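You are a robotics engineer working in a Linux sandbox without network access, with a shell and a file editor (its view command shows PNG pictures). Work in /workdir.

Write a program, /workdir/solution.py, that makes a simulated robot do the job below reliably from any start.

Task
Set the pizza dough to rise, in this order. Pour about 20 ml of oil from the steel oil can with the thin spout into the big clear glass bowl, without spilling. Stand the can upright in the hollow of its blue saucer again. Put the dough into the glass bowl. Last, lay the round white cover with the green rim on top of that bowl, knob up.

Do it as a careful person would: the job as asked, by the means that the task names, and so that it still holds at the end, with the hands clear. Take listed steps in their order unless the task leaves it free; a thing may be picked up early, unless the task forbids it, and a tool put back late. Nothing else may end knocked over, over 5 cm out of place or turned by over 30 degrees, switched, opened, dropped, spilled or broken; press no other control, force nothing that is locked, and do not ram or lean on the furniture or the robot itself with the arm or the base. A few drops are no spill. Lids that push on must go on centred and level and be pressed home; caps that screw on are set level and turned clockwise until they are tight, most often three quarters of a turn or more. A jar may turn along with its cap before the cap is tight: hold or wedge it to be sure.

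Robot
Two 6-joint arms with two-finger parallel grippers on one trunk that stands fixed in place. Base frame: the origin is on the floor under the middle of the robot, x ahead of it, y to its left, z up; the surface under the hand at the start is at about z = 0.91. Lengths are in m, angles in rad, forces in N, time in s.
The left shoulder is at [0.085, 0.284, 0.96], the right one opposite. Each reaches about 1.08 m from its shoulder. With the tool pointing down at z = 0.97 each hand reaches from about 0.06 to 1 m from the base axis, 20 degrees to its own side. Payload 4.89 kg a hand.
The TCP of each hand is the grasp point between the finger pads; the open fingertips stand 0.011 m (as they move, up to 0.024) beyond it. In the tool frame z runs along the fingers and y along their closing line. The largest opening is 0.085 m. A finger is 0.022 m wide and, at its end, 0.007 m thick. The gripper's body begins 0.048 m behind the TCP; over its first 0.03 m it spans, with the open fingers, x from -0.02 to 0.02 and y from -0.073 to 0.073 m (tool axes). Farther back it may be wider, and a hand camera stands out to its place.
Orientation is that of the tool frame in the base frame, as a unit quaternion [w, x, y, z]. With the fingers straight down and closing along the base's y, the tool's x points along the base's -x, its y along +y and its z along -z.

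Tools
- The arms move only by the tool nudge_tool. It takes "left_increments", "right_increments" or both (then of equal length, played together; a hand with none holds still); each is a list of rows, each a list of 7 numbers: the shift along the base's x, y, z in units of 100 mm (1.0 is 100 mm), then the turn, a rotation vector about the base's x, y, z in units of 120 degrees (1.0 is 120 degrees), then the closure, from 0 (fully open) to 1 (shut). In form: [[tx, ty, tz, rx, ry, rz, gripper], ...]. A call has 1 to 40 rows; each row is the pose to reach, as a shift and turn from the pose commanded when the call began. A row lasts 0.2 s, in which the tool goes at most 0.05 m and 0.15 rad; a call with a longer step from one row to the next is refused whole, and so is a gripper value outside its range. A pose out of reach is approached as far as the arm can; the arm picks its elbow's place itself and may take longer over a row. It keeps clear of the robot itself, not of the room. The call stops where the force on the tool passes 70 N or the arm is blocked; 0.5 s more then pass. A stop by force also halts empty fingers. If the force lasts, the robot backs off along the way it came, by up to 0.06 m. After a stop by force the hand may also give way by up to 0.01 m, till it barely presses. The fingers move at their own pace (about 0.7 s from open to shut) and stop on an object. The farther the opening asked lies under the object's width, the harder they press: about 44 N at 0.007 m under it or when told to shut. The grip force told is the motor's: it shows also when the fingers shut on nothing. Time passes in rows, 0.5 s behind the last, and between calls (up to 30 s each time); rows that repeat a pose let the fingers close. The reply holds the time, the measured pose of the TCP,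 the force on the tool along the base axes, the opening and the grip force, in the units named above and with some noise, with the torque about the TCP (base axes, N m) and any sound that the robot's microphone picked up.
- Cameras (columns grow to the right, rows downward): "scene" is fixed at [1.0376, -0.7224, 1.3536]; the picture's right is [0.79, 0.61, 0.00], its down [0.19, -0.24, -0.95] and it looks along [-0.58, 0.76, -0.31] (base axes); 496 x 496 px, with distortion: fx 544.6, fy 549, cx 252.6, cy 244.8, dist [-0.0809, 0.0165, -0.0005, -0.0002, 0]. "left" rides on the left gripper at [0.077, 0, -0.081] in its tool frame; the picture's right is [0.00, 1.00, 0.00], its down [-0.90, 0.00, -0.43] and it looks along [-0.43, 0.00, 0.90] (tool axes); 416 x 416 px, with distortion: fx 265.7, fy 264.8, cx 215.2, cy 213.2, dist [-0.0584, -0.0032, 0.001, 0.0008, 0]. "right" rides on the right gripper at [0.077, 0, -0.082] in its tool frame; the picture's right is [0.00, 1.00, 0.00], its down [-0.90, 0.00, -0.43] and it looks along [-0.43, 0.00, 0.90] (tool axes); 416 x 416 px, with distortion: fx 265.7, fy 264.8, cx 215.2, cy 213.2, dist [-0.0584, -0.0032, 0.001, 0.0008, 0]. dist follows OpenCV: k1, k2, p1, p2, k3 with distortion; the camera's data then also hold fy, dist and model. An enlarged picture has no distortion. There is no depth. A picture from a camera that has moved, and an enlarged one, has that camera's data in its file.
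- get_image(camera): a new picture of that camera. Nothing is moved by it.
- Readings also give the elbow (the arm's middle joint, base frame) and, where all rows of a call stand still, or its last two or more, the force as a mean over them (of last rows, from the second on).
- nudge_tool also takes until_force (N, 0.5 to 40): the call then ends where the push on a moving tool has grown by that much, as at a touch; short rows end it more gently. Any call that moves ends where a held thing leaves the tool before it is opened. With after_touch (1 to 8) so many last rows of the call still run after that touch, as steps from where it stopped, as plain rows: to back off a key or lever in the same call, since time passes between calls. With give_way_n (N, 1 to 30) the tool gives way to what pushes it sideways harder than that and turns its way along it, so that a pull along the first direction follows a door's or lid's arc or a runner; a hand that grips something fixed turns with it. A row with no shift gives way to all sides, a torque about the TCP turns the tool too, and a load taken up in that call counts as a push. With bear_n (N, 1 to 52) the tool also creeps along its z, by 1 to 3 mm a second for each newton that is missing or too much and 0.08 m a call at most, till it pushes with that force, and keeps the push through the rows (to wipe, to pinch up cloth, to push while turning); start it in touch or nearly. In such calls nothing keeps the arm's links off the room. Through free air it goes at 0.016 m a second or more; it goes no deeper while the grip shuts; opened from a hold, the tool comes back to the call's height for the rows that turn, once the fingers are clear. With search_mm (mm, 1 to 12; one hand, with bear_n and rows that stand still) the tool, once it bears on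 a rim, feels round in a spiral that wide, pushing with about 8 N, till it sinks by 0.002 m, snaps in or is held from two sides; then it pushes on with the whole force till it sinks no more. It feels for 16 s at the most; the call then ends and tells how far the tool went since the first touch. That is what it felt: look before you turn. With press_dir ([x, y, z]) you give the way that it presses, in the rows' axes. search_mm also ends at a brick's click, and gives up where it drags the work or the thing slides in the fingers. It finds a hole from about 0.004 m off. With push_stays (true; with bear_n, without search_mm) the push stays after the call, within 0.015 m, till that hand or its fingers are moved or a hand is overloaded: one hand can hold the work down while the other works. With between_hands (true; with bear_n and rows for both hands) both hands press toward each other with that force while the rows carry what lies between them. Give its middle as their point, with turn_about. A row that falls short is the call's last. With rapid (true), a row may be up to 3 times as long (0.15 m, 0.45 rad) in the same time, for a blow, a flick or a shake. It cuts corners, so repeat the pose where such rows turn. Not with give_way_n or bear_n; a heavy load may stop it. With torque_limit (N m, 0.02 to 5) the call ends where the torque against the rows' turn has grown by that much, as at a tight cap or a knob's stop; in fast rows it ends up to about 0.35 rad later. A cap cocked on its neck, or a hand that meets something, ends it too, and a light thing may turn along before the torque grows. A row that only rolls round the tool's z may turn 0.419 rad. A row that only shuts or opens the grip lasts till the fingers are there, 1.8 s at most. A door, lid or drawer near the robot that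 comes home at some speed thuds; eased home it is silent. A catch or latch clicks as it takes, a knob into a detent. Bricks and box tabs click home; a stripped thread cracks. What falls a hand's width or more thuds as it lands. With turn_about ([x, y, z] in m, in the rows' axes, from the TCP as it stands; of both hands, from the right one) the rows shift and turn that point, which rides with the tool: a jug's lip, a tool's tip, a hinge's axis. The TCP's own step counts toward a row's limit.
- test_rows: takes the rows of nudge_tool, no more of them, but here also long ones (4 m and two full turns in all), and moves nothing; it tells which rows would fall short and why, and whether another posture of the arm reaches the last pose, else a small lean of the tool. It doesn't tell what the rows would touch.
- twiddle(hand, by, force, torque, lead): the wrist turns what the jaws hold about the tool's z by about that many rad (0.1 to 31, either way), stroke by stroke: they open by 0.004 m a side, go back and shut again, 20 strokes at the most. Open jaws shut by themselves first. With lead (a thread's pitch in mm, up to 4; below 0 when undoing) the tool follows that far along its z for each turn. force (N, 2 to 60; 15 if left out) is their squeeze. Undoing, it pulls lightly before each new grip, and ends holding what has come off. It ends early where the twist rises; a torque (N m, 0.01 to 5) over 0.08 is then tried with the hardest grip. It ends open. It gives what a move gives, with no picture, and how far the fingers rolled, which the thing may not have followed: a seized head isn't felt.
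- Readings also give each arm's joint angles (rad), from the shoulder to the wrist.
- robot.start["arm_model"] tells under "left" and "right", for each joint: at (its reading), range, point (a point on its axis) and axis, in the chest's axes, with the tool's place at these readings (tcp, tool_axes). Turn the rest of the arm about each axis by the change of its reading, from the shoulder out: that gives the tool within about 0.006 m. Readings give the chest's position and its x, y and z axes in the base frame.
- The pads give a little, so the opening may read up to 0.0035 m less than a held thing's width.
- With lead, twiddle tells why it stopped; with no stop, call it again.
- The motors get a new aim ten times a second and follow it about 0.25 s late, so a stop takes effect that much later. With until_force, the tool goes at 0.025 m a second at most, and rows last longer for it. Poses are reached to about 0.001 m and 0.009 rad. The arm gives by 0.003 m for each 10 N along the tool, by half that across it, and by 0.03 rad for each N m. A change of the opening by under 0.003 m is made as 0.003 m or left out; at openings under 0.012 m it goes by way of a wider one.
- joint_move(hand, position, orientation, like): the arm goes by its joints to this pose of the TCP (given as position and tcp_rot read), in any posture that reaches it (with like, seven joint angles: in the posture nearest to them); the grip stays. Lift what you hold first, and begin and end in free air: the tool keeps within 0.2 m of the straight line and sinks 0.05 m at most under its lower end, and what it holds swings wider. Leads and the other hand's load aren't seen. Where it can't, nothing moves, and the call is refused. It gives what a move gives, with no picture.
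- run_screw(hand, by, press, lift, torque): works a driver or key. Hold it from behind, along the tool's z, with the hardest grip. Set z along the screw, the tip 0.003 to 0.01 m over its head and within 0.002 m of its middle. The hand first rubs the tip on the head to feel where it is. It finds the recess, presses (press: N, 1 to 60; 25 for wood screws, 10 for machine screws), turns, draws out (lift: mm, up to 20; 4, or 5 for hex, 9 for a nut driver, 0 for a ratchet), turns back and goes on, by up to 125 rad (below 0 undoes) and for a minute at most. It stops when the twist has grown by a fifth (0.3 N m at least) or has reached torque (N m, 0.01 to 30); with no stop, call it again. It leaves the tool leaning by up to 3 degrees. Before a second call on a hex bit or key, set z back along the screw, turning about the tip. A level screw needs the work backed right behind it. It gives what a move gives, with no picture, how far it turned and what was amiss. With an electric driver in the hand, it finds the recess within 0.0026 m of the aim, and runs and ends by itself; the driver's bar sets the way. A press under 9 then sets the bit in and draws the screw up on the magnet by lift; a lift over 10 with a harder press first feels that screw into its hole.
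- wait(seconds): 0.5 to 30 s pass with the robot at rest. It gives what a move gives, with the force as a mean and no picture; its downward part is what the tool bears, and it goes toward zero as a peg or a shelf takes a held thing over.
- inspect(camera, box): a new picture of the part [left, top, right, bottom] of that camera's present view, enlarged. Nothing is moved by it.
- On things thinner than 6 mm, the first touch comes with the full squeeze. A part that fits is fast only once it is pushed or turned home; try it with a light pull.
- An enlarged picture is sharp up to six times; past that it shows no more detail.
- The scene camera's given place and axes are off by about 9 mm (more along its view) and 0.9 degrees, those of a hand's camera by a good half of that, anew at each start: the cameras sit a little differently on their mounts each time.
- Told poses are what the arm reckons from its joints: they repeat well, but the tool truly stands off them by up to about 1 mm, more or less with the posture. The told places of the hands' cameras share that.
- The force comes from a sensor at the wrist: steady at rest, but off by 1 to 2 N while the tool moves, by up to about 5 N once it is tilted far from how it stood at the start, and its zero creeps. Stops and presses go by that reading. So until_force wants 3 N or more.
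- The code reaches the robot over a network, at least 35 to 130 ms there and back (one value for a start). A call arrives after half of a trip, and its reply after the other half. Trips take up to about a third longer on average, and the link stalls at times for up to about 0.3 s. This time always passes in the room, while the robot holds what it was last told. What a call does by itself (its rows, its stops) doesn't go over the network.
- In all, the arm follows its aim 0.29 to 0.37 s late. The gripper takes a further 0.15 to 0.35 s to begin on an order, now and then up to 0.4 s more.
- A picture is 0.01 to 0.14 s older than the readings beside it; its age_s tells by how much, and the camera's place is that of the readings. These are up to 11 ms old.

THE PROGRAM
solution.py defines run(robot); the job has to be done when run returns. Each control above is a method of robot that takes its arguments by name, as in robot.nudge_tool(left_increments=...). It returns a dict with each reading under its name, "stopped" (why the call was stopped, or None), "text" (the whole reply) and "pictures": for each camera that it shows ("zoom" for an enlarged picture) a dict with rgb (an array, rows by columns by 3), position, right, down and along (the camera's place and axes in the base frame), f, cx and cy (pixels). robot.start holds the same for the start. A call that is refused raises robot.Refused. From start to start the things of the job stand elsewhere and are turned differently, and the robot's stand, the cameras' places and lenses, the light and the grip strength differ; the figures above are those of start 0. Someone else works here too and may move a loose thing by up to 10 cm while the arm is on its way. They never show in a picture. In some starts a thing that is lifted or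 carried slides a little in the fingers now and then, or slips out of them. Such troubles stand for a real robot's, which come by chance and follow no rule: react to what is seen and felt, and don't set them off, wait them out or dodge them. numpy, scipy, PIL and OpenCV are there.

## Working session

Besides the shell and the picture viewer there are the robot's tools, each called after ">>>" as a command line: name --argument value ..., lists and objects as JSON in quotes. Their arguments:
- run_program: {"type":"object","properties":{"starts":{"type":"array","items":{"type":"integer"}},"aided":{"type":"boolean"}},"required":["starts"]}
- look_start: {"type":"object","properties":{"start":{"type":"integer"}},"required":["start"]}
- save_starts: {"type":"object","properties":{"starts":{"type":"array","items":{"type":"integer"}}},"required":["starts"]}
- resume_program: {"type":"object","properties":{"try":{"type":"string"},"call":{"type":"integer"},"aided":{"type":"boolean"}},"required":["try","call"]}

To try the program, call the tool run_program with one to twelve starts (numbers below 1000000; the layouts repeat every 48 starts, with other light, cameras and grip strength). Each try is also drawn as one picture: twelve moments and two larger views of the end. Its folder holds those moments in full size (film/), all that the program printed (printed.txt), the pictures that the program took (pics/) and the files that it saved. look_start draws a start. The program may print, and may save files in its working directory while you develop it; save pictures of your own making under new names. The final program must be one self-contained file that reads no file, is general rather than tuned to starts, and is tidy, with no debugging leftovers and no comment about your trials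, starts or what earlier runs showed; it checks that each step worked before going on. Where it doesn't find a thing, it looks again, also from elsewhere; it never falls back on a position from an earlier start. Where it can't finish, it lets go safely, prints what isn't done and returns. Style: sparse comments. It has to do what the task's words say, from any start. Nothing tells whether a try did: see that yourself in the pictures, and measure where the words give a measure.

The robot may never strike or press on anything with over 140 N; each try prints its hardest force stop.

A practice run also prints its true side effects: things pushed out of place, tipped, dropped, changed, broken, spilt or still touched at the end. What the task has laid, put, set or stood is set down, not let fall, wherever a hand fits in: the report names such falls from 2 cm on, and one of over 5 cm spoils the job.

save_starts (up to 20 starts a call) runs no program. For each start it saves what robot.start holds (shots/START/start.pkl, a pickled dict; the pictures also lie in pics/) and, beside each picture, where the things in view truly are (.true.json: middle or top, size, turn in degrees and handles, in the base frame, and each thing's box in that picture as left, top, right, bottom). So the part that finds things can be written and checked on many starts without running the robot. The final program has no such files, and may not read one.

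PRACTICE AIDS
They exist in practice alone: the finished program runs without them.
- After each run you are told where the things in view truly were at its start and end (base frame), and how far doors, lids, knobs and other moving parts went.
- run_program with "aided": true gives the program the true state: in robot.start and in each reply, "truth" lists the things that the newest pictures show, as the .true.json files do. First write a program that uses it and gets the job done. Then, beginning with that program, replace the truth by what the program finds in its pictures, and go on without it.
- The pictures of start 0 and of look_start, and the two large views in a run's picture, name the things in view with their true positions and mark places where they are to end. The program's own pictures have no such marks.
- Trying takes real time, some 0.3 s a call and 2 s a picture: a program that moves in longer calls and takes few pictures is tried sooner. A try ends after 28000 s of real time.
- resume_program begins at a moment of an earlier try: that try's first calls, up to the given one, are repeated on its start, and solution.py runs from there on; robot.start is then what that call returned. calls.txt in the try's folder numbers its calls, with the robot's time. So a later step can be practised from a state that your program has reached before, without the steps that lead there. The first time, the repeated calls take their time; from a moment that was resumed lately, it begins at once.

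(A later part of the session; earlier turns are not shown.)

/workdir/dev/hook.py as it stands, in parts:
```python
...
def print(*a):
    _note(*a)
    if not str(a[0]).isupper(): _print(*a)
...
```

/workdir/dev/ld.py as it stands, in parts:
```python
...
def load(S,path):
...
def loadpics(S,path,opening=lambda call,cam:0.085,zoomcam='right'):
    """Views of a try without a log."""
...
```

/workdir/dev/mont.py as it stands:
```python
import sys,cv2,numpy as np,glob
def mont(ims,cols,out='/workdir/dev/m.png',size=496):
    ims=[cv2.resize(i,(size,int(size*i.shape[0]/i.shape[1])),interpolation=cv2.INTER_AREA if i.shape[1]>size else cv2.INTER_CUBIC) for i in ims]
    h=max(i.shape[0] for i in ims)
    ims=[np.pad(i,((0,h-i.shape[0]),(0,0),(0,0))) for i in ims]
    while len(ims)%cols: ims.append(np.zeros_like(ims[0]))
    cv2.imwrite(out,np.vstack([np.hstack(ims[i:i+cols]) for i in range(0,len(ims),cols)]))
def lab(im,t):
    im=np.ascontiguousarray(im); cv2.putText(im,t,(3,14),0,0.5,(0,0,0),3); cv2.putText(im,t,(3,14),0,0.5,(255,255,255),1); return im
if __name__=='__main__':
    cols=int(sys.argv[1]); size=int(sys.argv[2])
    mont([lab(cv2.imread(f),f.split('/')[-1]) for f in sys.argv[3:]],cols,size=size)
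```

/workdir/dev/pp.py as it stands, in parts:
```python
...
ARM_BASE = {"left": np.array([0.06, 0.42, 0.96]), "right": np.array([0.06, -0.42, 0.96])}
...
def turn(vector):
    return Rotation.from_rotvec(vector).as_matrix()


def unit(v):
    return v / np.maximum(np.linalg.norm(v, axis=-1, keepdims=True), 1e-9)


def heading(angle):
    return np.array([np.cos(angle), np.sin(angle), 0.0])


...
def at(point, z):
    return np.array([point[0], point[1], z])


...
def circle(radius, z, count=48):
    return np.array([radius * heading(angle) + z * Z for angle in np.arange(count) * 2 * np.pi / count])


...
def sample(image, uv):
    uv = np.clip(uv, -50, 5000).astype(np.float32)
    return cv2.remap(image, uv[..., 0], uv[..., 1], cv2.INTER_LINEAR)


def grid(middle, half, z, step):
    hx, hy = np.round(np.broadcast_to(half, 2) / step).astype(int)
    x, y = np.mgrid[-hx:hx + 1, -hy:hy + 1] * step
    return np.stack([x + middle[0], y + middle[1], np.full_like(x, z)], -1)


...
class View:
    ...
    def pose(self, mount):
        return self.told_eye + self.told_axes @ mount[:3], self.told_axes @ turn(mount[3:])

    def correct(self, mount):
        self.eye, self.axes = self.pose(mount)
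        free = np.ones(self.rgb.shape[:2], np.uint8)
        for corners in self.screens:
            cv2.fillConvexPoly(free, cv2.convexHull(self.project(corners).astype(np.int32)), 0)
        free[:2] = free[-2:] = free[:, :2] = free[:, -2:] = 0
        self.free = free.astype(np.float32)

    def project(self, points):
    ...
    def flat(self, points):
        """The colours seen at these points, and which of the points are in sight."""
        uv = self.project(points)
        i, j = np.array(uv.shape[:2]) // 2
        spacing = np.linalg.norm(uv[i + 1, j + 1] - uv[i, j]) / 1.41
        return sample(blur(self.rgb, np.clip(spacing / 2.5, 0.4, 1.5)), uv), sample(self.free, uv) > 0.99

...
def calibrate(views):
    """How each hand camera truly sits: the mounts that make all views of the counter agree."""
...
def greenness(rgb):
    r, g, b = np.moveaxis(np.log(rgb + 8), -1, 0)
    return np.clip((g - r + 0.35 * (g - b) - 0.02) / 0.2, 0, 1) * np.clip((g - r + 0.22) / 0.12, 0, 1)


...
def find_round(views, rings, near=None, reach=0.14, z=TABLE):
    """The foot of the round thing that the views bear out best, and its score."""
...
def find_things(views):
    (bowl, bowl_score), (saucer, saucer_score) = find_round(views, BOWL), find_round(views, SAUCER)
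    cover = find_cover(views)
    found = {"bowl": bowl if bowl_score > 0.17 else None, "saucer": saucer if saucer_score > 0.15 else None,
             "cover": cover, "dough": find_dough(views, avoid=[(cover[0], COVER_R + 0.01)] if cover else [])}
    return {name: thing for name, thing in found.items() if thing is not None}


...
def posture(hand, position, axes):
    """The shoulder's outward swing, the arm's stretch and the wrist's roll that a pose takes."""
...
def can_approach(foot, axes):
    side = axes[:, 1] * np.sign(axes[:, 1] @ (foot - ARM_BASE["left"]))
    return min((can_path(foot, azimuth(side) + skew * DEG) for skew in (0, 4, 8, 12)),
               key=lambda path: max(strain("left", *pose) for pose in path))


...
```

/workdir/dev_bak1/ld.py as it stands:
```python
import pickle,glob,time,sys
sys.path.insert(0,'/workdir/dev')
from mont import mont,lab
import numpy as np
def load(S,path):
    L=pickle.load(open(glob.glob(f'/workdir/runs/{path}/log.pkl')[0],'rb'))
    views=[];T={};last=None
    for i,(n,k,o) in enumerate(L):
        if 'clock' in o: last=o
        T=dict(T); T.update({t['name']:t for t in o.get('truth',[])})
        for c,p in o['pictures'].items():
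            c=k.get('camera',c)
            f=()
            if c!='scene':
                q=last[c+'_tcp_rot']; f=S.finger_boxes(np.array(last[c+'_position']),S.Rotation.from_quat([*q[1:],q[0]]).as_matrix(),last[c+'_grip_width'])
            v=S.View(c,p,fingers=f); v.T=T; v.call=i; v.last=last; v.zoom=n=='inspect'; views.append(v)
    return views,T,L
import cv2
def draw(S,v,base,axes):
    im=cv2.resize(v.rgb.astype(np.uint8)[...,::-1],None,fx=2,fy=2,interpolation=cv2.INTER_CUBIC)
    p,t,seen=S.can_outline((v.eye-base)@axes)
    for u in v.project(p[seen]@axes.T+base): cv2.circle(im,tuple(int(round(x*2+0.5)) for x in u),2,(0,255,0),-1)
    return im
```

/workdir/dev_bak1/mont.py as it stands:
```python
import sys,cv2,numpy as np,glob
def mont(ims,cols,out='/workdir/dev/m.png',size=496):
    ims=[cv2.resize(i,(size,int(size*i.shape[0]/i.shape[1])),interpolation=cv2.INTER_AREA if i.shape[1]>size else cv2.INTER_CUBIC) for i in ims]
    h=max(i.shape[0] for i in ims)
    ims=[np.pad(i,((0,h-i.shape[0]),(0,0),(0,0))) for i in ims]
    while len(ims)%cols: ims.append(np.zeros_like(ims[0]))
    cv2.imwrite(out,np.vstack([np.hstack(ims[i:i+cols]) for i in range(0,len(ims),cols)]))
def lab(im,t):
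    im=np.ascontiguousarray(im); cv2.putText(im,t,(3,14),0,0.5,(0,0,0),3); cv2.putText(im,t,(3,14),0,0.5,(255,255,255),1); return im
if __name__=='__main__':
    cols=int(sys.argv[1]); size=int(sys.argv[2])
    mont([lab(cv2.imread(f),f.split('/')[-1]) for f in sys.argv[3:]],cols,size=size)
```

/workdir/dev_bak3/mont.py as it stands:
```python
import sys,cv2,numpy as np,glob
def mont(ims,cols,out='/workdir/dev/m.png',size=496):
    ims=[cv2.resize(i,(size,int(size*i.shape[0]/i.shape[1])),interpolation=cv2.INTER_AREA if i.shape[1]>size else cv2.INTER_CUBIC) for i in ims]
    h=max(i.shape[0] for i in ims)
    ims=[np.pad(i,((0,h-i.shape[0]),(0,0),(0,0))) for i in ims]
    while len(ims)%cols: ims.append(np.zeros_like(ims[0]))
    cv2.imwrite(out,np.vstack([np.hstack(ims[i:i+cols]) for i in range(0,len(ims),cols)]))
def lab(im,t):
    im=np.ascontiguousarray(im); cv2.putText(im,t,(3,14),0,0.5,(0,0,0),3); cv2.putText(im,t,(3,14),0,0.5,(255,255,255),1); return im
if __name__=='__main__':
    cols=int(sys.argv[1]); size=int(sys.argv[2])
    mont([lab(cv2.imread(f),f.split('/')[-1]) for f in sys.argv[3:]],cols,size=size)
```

```bash
cd /workdir; python3 - <<'E'
import json,glob,pickle
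T={}
for f in glob.glob('shots/73/**/*.true.json',recursive=True):
    j=json.load(open(f))
    for t in (j if isinstance(j,list) else j.get('things',j.get('truth'))): T[t['name']]=t
for t in T.values(): print({k:v for k,v in t.items() if k not in('box','boxes')})
for s in (73,79):
    o=pickle.load(open(f'shots/{s}/start.pkl','rb')); print(o['left_position'],o['right_position'],o['left_joint angles'],o['right_joint angles'],o['pictures']['scene']['position'])
E
cd runs/017_start31/pics; python3 /workdir/dev/mont.py 4 330 $(ls *_right.png | sed -n 2,7p) ../../017_start25/pics/009_right.png ../../017_start25/pics/008_left.png
```

```text
{'name': 'steel oil can', 'centre': [0.637, -0.173, 0.998], 'size': [0.151, 0.104, 0.169], 'yaw': 66.0, 'tilt': 0, 'foot_top_z': [0.914, 1.083]}
{'name': 'glass mixing bowl', 'centre': [0.558, 0.067, 0.965], 'size': [0.25, 0.25, 0.111], 'yaw': 177.0, 'tilt': 0, 'foot_top_z': [0.91, 1.021]}
{'name': 'saucer', 'top': [0.635, -0.178, 0.914], 'size': [0.068, 0.068], 'yaw': 90.0}
{'name': 'pizza dough', 'centre': [0.732, 0.371, 0.933], 'corners': [[0.68, 0.313, 0.933], [0.763, 0.288, 0.934], [0.78, 0.428, 0.932], [0.711, 0.455, 0.925]], 'top_z': 0.961}
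{'name': 'round bowl cover', 'centre': [0.95, -0.382, 0.929], 'size': [0.281, 0.279, 0.041], 'yaw': 171.0, 'tilt': 0, 'foot_top_z': [0.908, 0.949]}
{'name': 'glass bowl rim', 'top': [0.558, 0.067, 1.02], 'size': [0.04, 0.04], 'yaw': 177.0}
{'name': 'oil can lid', 'centre': [0.635, -0.178, 1.094], 'handles': [[0.635, -0.178, 1.122]], 'moves': 'turns', 'axis': [0.91, -0.41, 0.0], 'pivot': [0.621, -0.209, 1.083], 'now': -0.0, 'shut_open': [0.0, 105.0]}
{'name': 'silicone basting brush', 'centre': [0.511, -0.155, 0.916], 'size': [0.136, 0.041, 0.013], 'yaw': 50.0, 'tilt': 0, 'foot_top_z': [0.91, 0.923]}
{'name': 'steel mixer bowl', 'centre': [0.461, -0.444, 0.994], 'size': [0.272, 0.216, 0.167], 'yaw': 98.0, 'tilt': 0, 'foot_top_z': [0.91, 1.077]}
{'name': 'brush bristles', 'centre': [0.567, -0.089, 0.916], 'moves': 'turns', 'axis': [-0.76, 0.65, 0.0], 'pivot': [0.555, -0.103, 0.917], 'now': 1.7, 'shut_open': [-60.0, 60.0]}
{'name': 'blue saucer', 'centre': [0.635, -0.178, 0.92], 'size': [0.119, 0.119, 0.02], 'yaw': 90.0, 'tilt': 0, 'foot_top_z': [0.91, 0.93]}
[0.4497, 0.1502, 1.2315] [0.4237, -0.2141, 1.2639] [0.319, -0.065, 0.0, 1.405, 1.342, 1.573, 0.319] [0.188, -0.178, 0.0, 1.417, 1.241, 1.571, 0.188] [1.6405 0.4828 1.3666]
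[0.3461, 0.1756, 1.317] [0.4143, -0.23, 1.278] [0.342, -0.223, 0.0, 1.304, 1.079, 1.571, 0.344] [0.152, -0.204, 0.0, 1.4, 1.196, 1.571, 0.152] [0.9171 0.8865 1.5632]
```

View /workdir/dev/m.png

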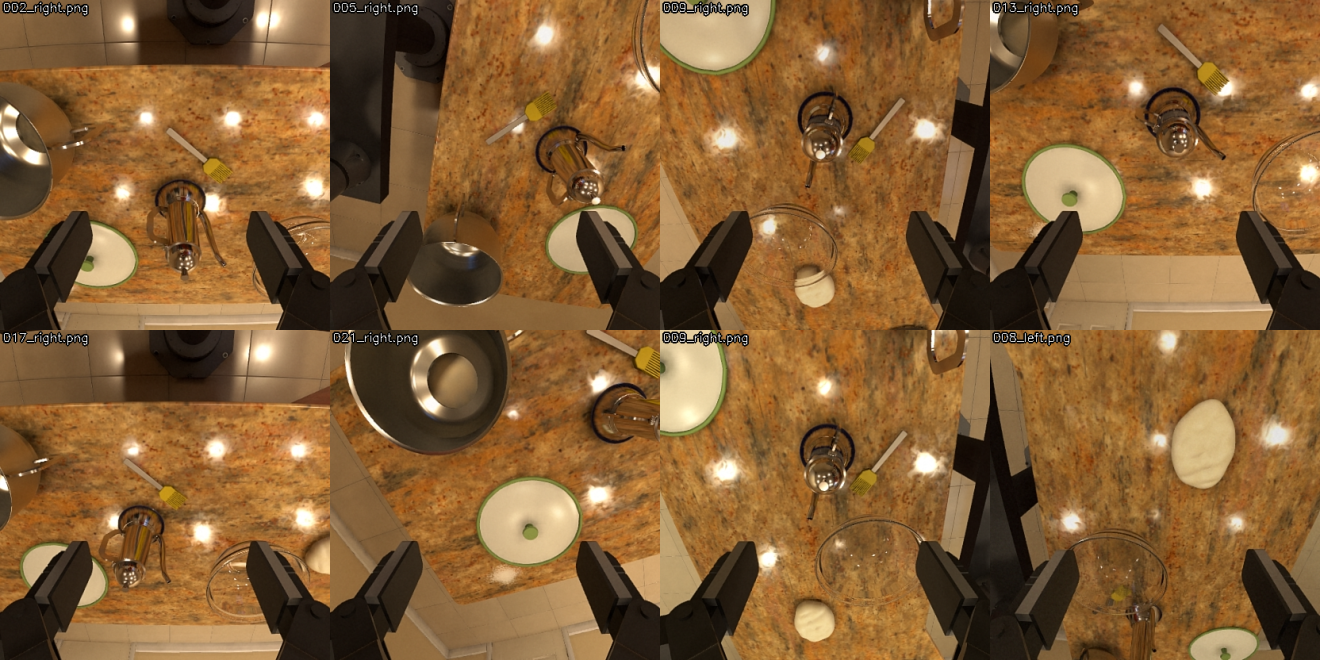

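```bash
cd /workdir/dev; cat > e15.py <<'E'
from ld import *
import pp as S
np.set_printoptions(precision=3,suppress=True,linewidth=150)
for r,ns in (('017_start31',(6,8,12)),('017_start25',(6,))):
  V=loadpics(S,r); ks=sorted(V)
  for n in ns:
    vs=[V[k] for k in ks[:n]]
    for v in vs: v.correct(np.zeros(6))
    m,ag=S.calibrate(vs)
    print(r,n,ag,m['left']*1000,m['right']*1000); print('  ',S.find_round(vs,S.BOWL),S.find_round(vs,S.SAUCER),S.find_round(vs,S.COVER),S.find_things(vs).get('dough'))
E
python3 e15.py
```

```text
017_start31 6 1071 [  4.975   2.097 -14.528   4.398   7.031  10.042] [ 2.292  0.434  3.032 -3.577 -8.406  0.928]
   (array([0.763, 0.11 , 0.91 ]), 0.27607107162475586) (array([ 0.635, -0.178,  0.91 ]), 0.33615148067474365) (array([ 0.839, -0.432,  0.91 ]), 0.29781123995780945) (array([0.728, 0.371, 0.935]), np.float64(1.563670949627326))
017_start31 8 2163 [  4.974   2.24  -14.167   4.609   6.849   9.9  ] [ 2.549  0.15   3.478 -4.097 -8.712  0.819]
   (array([0.762, 0.11 , 0.91 ]), 0.2846871316432953) (array([ 0.635, -0.178,  0.91 ]), 0.3382311463356018) (array([ 0.839, -0.432,  0.91 ]), 0.3449876606464386) (array([0.731, 0.373, 0.935]), np.float64(1.4655736653917442))
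017_start31 12 4536 [  4.892   2.445 -14.139   4.987   6.969   9.913] [ 2.591  0.141  3.678 -3.991 -8.719  0.829]
   (array([0.762, 0.11 , 0.91 ]), 0.27865803241729736) (array([ 0.635, -0.178,  0.91 ]), 0.33482933044433594) (array([ 0.839, -0.431,  0.91 ]), 0.3923153579235077) (array([0.73 , 0.371, 0.935]), np.float64(1.4963916699306243))
017_start25 6 849 [ 1.06  -2.327 10.546 -0.917  1.61   2.32 ] [-1.406  1.246  6.591  8.29  -6.554  0.544]
   (array([0.558, 0.067, 0.91 ]), 0.2949511408805847) (array([ 0.634, -0.177,  0.91 ]), 0.3138449788093567) (array([ 0.952, -0.381,  0.91 ]), 0.37812456488609314) (array([0.728, 0.37 , 0.935]), np.float64(1.5431077015811148))
```

```bash
cd /workdir/dev; cat > e16.py <<'E'
from ld import *
import pp as S
np.set_printoptions(precision=2,suppress=True,linewidth=170)
ims=[]
for r,c,ks in (('017_start31',(0.837,-0.43),(5,9,13,21)),('017_start25',(0.95,-0.382),(5,9)),('017_start24',(0.308,0.118),(4,)),('017_start30',(0.386,0.325),(4,))):
  V=loadpics(S,r)
  for k in ks:
    v=V[k]; s=f'{r[-2:]} {k}'
    for rad,z in ((0.12,0.005),(0.131,0.005),(0.135,0.005),(0.139,0.005),(0.16,0)):
        uv=v.project((S.circle(rad,0.91+z,200)+[*c,0])[None]); ok=S.sample(v.free,uv)>0.99; rgb=S.sample(v.rgb,uv)[ok]
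        s+=f' | {np.median(rgb,0).round()} {S.greenness(rgb).mean():.2f}'
    print(s,ok.mean())
    rgb,seen=v.flat(S.grid(c,0.18,0.915,0.001)); ims+=[(rgb*seen[...,None]).astype(np.uint8)[...,::-1],np.dstack([S.greenness(rgb)*255*seen]*3).astype(np.uint8)]
mont(ims[:12],6,size=220)
E
python3 e16.py
```

```text
31 5 | [199. 172. 131.] 0.00 | [121. 118.  59.] 0.90 | [103.  97.  38.] 0.99 | [115.  86.  35.] 0.07 | [151.  98.  40.] 0.00 0.36
31 9 | [204. 177. 134.] 0.00 | [118. 123.  56.] 1.00 | [123. 121.  54.] 1.00 | [113.  77.  28.] 0.00 | [147.  91.  36.] 0.00 0.37
31 13 | [215. 186. 141.] 0.00 | [127. 127.  60.] 0.96 | [126. 120.  54.] 0.95 | [123.  93.  37.] 0.09 | [157. 100.  41.] 0.00 0.755
31 21 | [214. 186. 141.] 0.00 | [130. 127.  63.] 0.80 | [120. 118.  53.] 0.98 | [126.  92.  40.] 0.26 | [162. 104.  45.] 0.00 0.85
25 5 | [210. 190. 146.] 0.00 | [125. 130.  64.] 1.00 | [120. 126.  59.] 1.00 | [98. 82. 26.] 0.44 | [159. 103.  44.] 0.00 0.085
25 9 | [232. 211. 164.] 0.00 | [127. 135.  62.] 1.00 | [137. 146.  70.] 1.00 | [114.  88.  35.] 0.14 | [172. 118.  54.] 0.00 0.35
24 4 | [188. 171. 132.] 0.00 | [110. 117.  56.] 1.00 | [103. 103.  45.] 1.00 | [98. 70. 32.] 0.11 | [135.  91.  41.] 0.00 0.54
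30 4 | [243. 210. 155.] 0.00 | [149. 146.  67.] 0.76 | [151. 146.  65.] 0.99 | [149. 119.  49.] 0.21 | [179. 115.  49.] 0.00 1.0
```

View /workdir/dev/m.png

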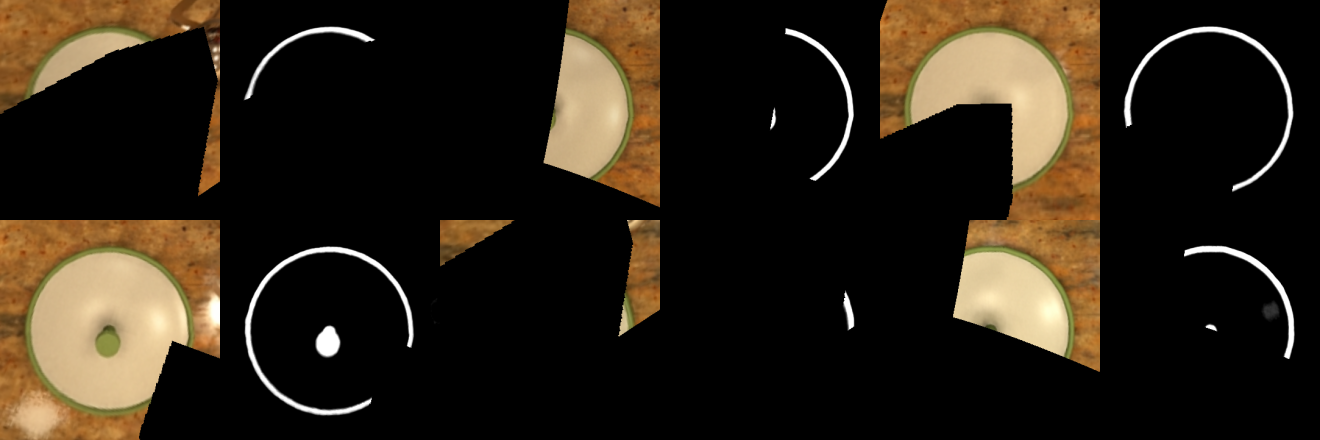

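```bash
cd /workdir/dev; cat > caps.py <<'E'
import numpy as np, pp as S
from pp import X,Y,Z,unit,heading,at
def seg(a,b,r,n=None):
    n=n or int(np.linalg.norm(b-a)/0.02)+2; return np.c_[np.linspace(a,b,n),np.full(n,r)]
def arm(hand,p,A):
    side=1 if hand=='left' else -1; swing,stretch,roll=S.posture(hand,p,A); swing*=side
    base=S.ARM_BASE[hand]; n=heading(swing+np.pi/2); out=side*n; z=A[:,2]
    w=p-0.242*z; link=unit(np.cross(z,n)); w2=w-0.1*link; w1=w2+0.127*out
    d=w1-base; L=min(np.linalg.norm(d),0.8169); u=unit(d); up=np.cross(u,n)
    a=(0.425**2-0.392**2+L*L)/(2*L); el=base+a*u+np.sqrt(max(0.425**2-a*a,0))*up
    return dict(upper=seg(base+0.135*out,el+0.135*out,0.05),elbow=seg(el+0.02*out,el+0.14*out,0.058),fore=seg(el,w1,0.04),
        wrist1=seg(w1+0.02*out,w2,0.04),wrist2=seg(w2-0.02*link,w,0.04),flange=seg(w-0.02*z,p-0.11*z,0.042),
        fingers=np.r_[seg(p-0.055*z+0.055*A[:,1],p+0.01*z+0.04*A[:,1],0.016),seg(p-0.055*z-0.055*A[:,1],p+0.01*z-0.04*A[:,1],0.016)],
        cam=seg(p+A@[0.04,0,-0.12],p+A@[0.085,0,-0.097],0.022))
def ringpts(c,r,z,n=40): return np.c_[S.circle(r,z,n)+at(c,0),np.zeros(n)]
def bowl(c): return np.concatenate([ringpts(c,r,z) for r,z in((0.125,1.02),(0.11,0.97))])
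def mixer(c,yaw):
    h=heading(yaw); m=at(c,0)-0.028*h
    return np.concatenate([ringpts(m,0.108,z) for z in(1.077,1.04,1.0,0.96)]+[seg(m+0.1*h+1.06*Z,m+0.155*h+1.055*Z,0.009),seg(m+0.155*h+1.055*Z,m+0.15*h+0.97*Z,0.009)])
def can(f,A): return np.concatenate([seg(f+A@a,f+A@b,r) for a,b,r in(([0,0,.04],[0,0,.18],.032),([0,0,.18],[0,0,.208],.008),([.06,0,.04],[.075,0,.16],.008),([-.065,0,.07],[-.065,0,.155],.009))]+[np.c_[S.circle(0.045,0.01,12)@A.T+f,np.full(12,0.01)]])
def cover(f,A): return np.concatenate([np.c_[S.circle(r,0.006,n)@A.T+f,np.full(n,0.007)] for r,n in((0.134,48),(0.1,30),(0.06,16))])
def gap(a,b): return (np.linalg.norm(a[:,None,:3]-b[None,:,:3],axis=-1)-a[:,None,3]-b[None,:,3]).min()
def worst(parts,o): return min((round(gap(v,o)*1000),k) for k,v in parts.items())
E
cat > e17.py <<'E'
from caps import *
import pickle
from ld import pose
D=S.DEG
L=pickle.load(open('/workdir/runs/018_start24/log.pkl','rb'))
print('elbow err',max(np.linalg.norm(arm(h,*pose(S,o,h))['fore'][0,:3]-o[h+'_elbow']) for n,k,o in L if 'clock' in o for h in S.HANDS))
f=np.array([0.635,-0.178,0.914]); M=mixer((0.461,-0.444),98*D); B=bowl((0.558,0.067))
print('left as run',[worst(arm('left',*p),B) for p in S.can_approach(f,S.turn(66*D*Z))[3:]])
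for pitch in (30,35,40):
  for skew in (12,6,0,-6,-12):
    a=(-24+skew)*D; A=S.turn(a*Z)@S.turn((pitch-90)*D*Y)@S.DOWN; s=f'{pitch} {skew}'
    for back,h in((0.032,0.12),(0.003,0.115)):
        p=f+h*Z-back*heading(a); P=arm('right',p,A); s+=f' | mixer {worst(P,M)} bowl {worst(P,B)}'
    print(s,np.round(S.posture('right',p,A),2))
E
python3 e17.py
```

```text
elbow err 0.010354285499501164
left as run [(10, 'wrist1'), (5, 'wrist1')]
30 12 | mixer (4, 'wrist1') bowl (50, 'fingers') | mixer (-16, 'wrist1') bowl (55, 'fingers') [-0.39  0.41  0.33]
30 6 | mixer (17, 'wrist1') bowl (45, 'fingers') | mixer (1, 'wrist1') bowl (53, 'fingers') [-0.42  0.42  0.43]
30 0 | mixer (34, 'wrist1') bowl (41, 'fingers') | mixer (19, 'wrist1') bowl (50, 'cam') [-0.46  0.44  0.54]
30 -6 | mixer (53, 'wrist1') bowl (30, 'cam') | mixer (38, 'wrist1') bowl (37, 'cam') [-0.48  0.45  0.67]
30 -12 | mixer (73, 'wrist1') bowl (14, 'cam') | mixer (57, 'wrist1') bowl (25, 'cam') [-0.5   0.47  0.82]
35 12 | mixer (12, 'wrist1') bowl (53, 'fingers') | mixer (-5, 'wrist1') bowl (58, 'fingers') [-0.37  0.41  0.36]
35 6 | mixer (23, 'wrist1') bowl (48, 'fingers') | mixer (8, 'wrist1') bowl (56, 'fingers') [-0.41  0.43  0.47]
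35 0 | mixer (39, 'wrist1') bowl (45, 'fingers') | mixer (24, 'wrist1') bowl (50, 'cam') [-0.44  0.44  0.59]
35 -6 | mixer (57, 'wrist1') bowl (29, 'cam') | mixer (42, 'wrist1') bowl (37, 'cam') [-0.46  0.46  0.72]
35 -12 | mixer (76, 'wrist1') bowl (13, 'cam') | mixer (60, 'wrist1') bowl (24, 'cam') [-0.48  0.47  0.86]
40 12 | mixer (26, 'wrist1') bowl (55, 'fingers') | mixer (13, 'wrist1') bowl (61, 'fingers') [-0.36  0.42  0.39]
40 6 | mixer (35, 'wrist1') bowl (52, 'fingers') | mixer (22, 'wrist1') bowl (60, 'fingers') [-0.39  0.44  0.5 ]
40 0 | mixer (48, 'wrist1') bowl (47, 'cam') | mixer (36, 'wrist1') bowl (50, 'cam') [-0.42  0.45  0.62]
40 -6 | mixer (65, 'wrist1') bowl (31, 'cam') | mixer (51, 'wrist1') bowl (37, 'cam') [-0.44  0.47  0.75]
40 -12 | mixer (83, 'wrist1') bowl (14, 'cam') | mixer (68, 'wrist1') bowl (24, 'cam') [-0.46  0.48  0.89]
```

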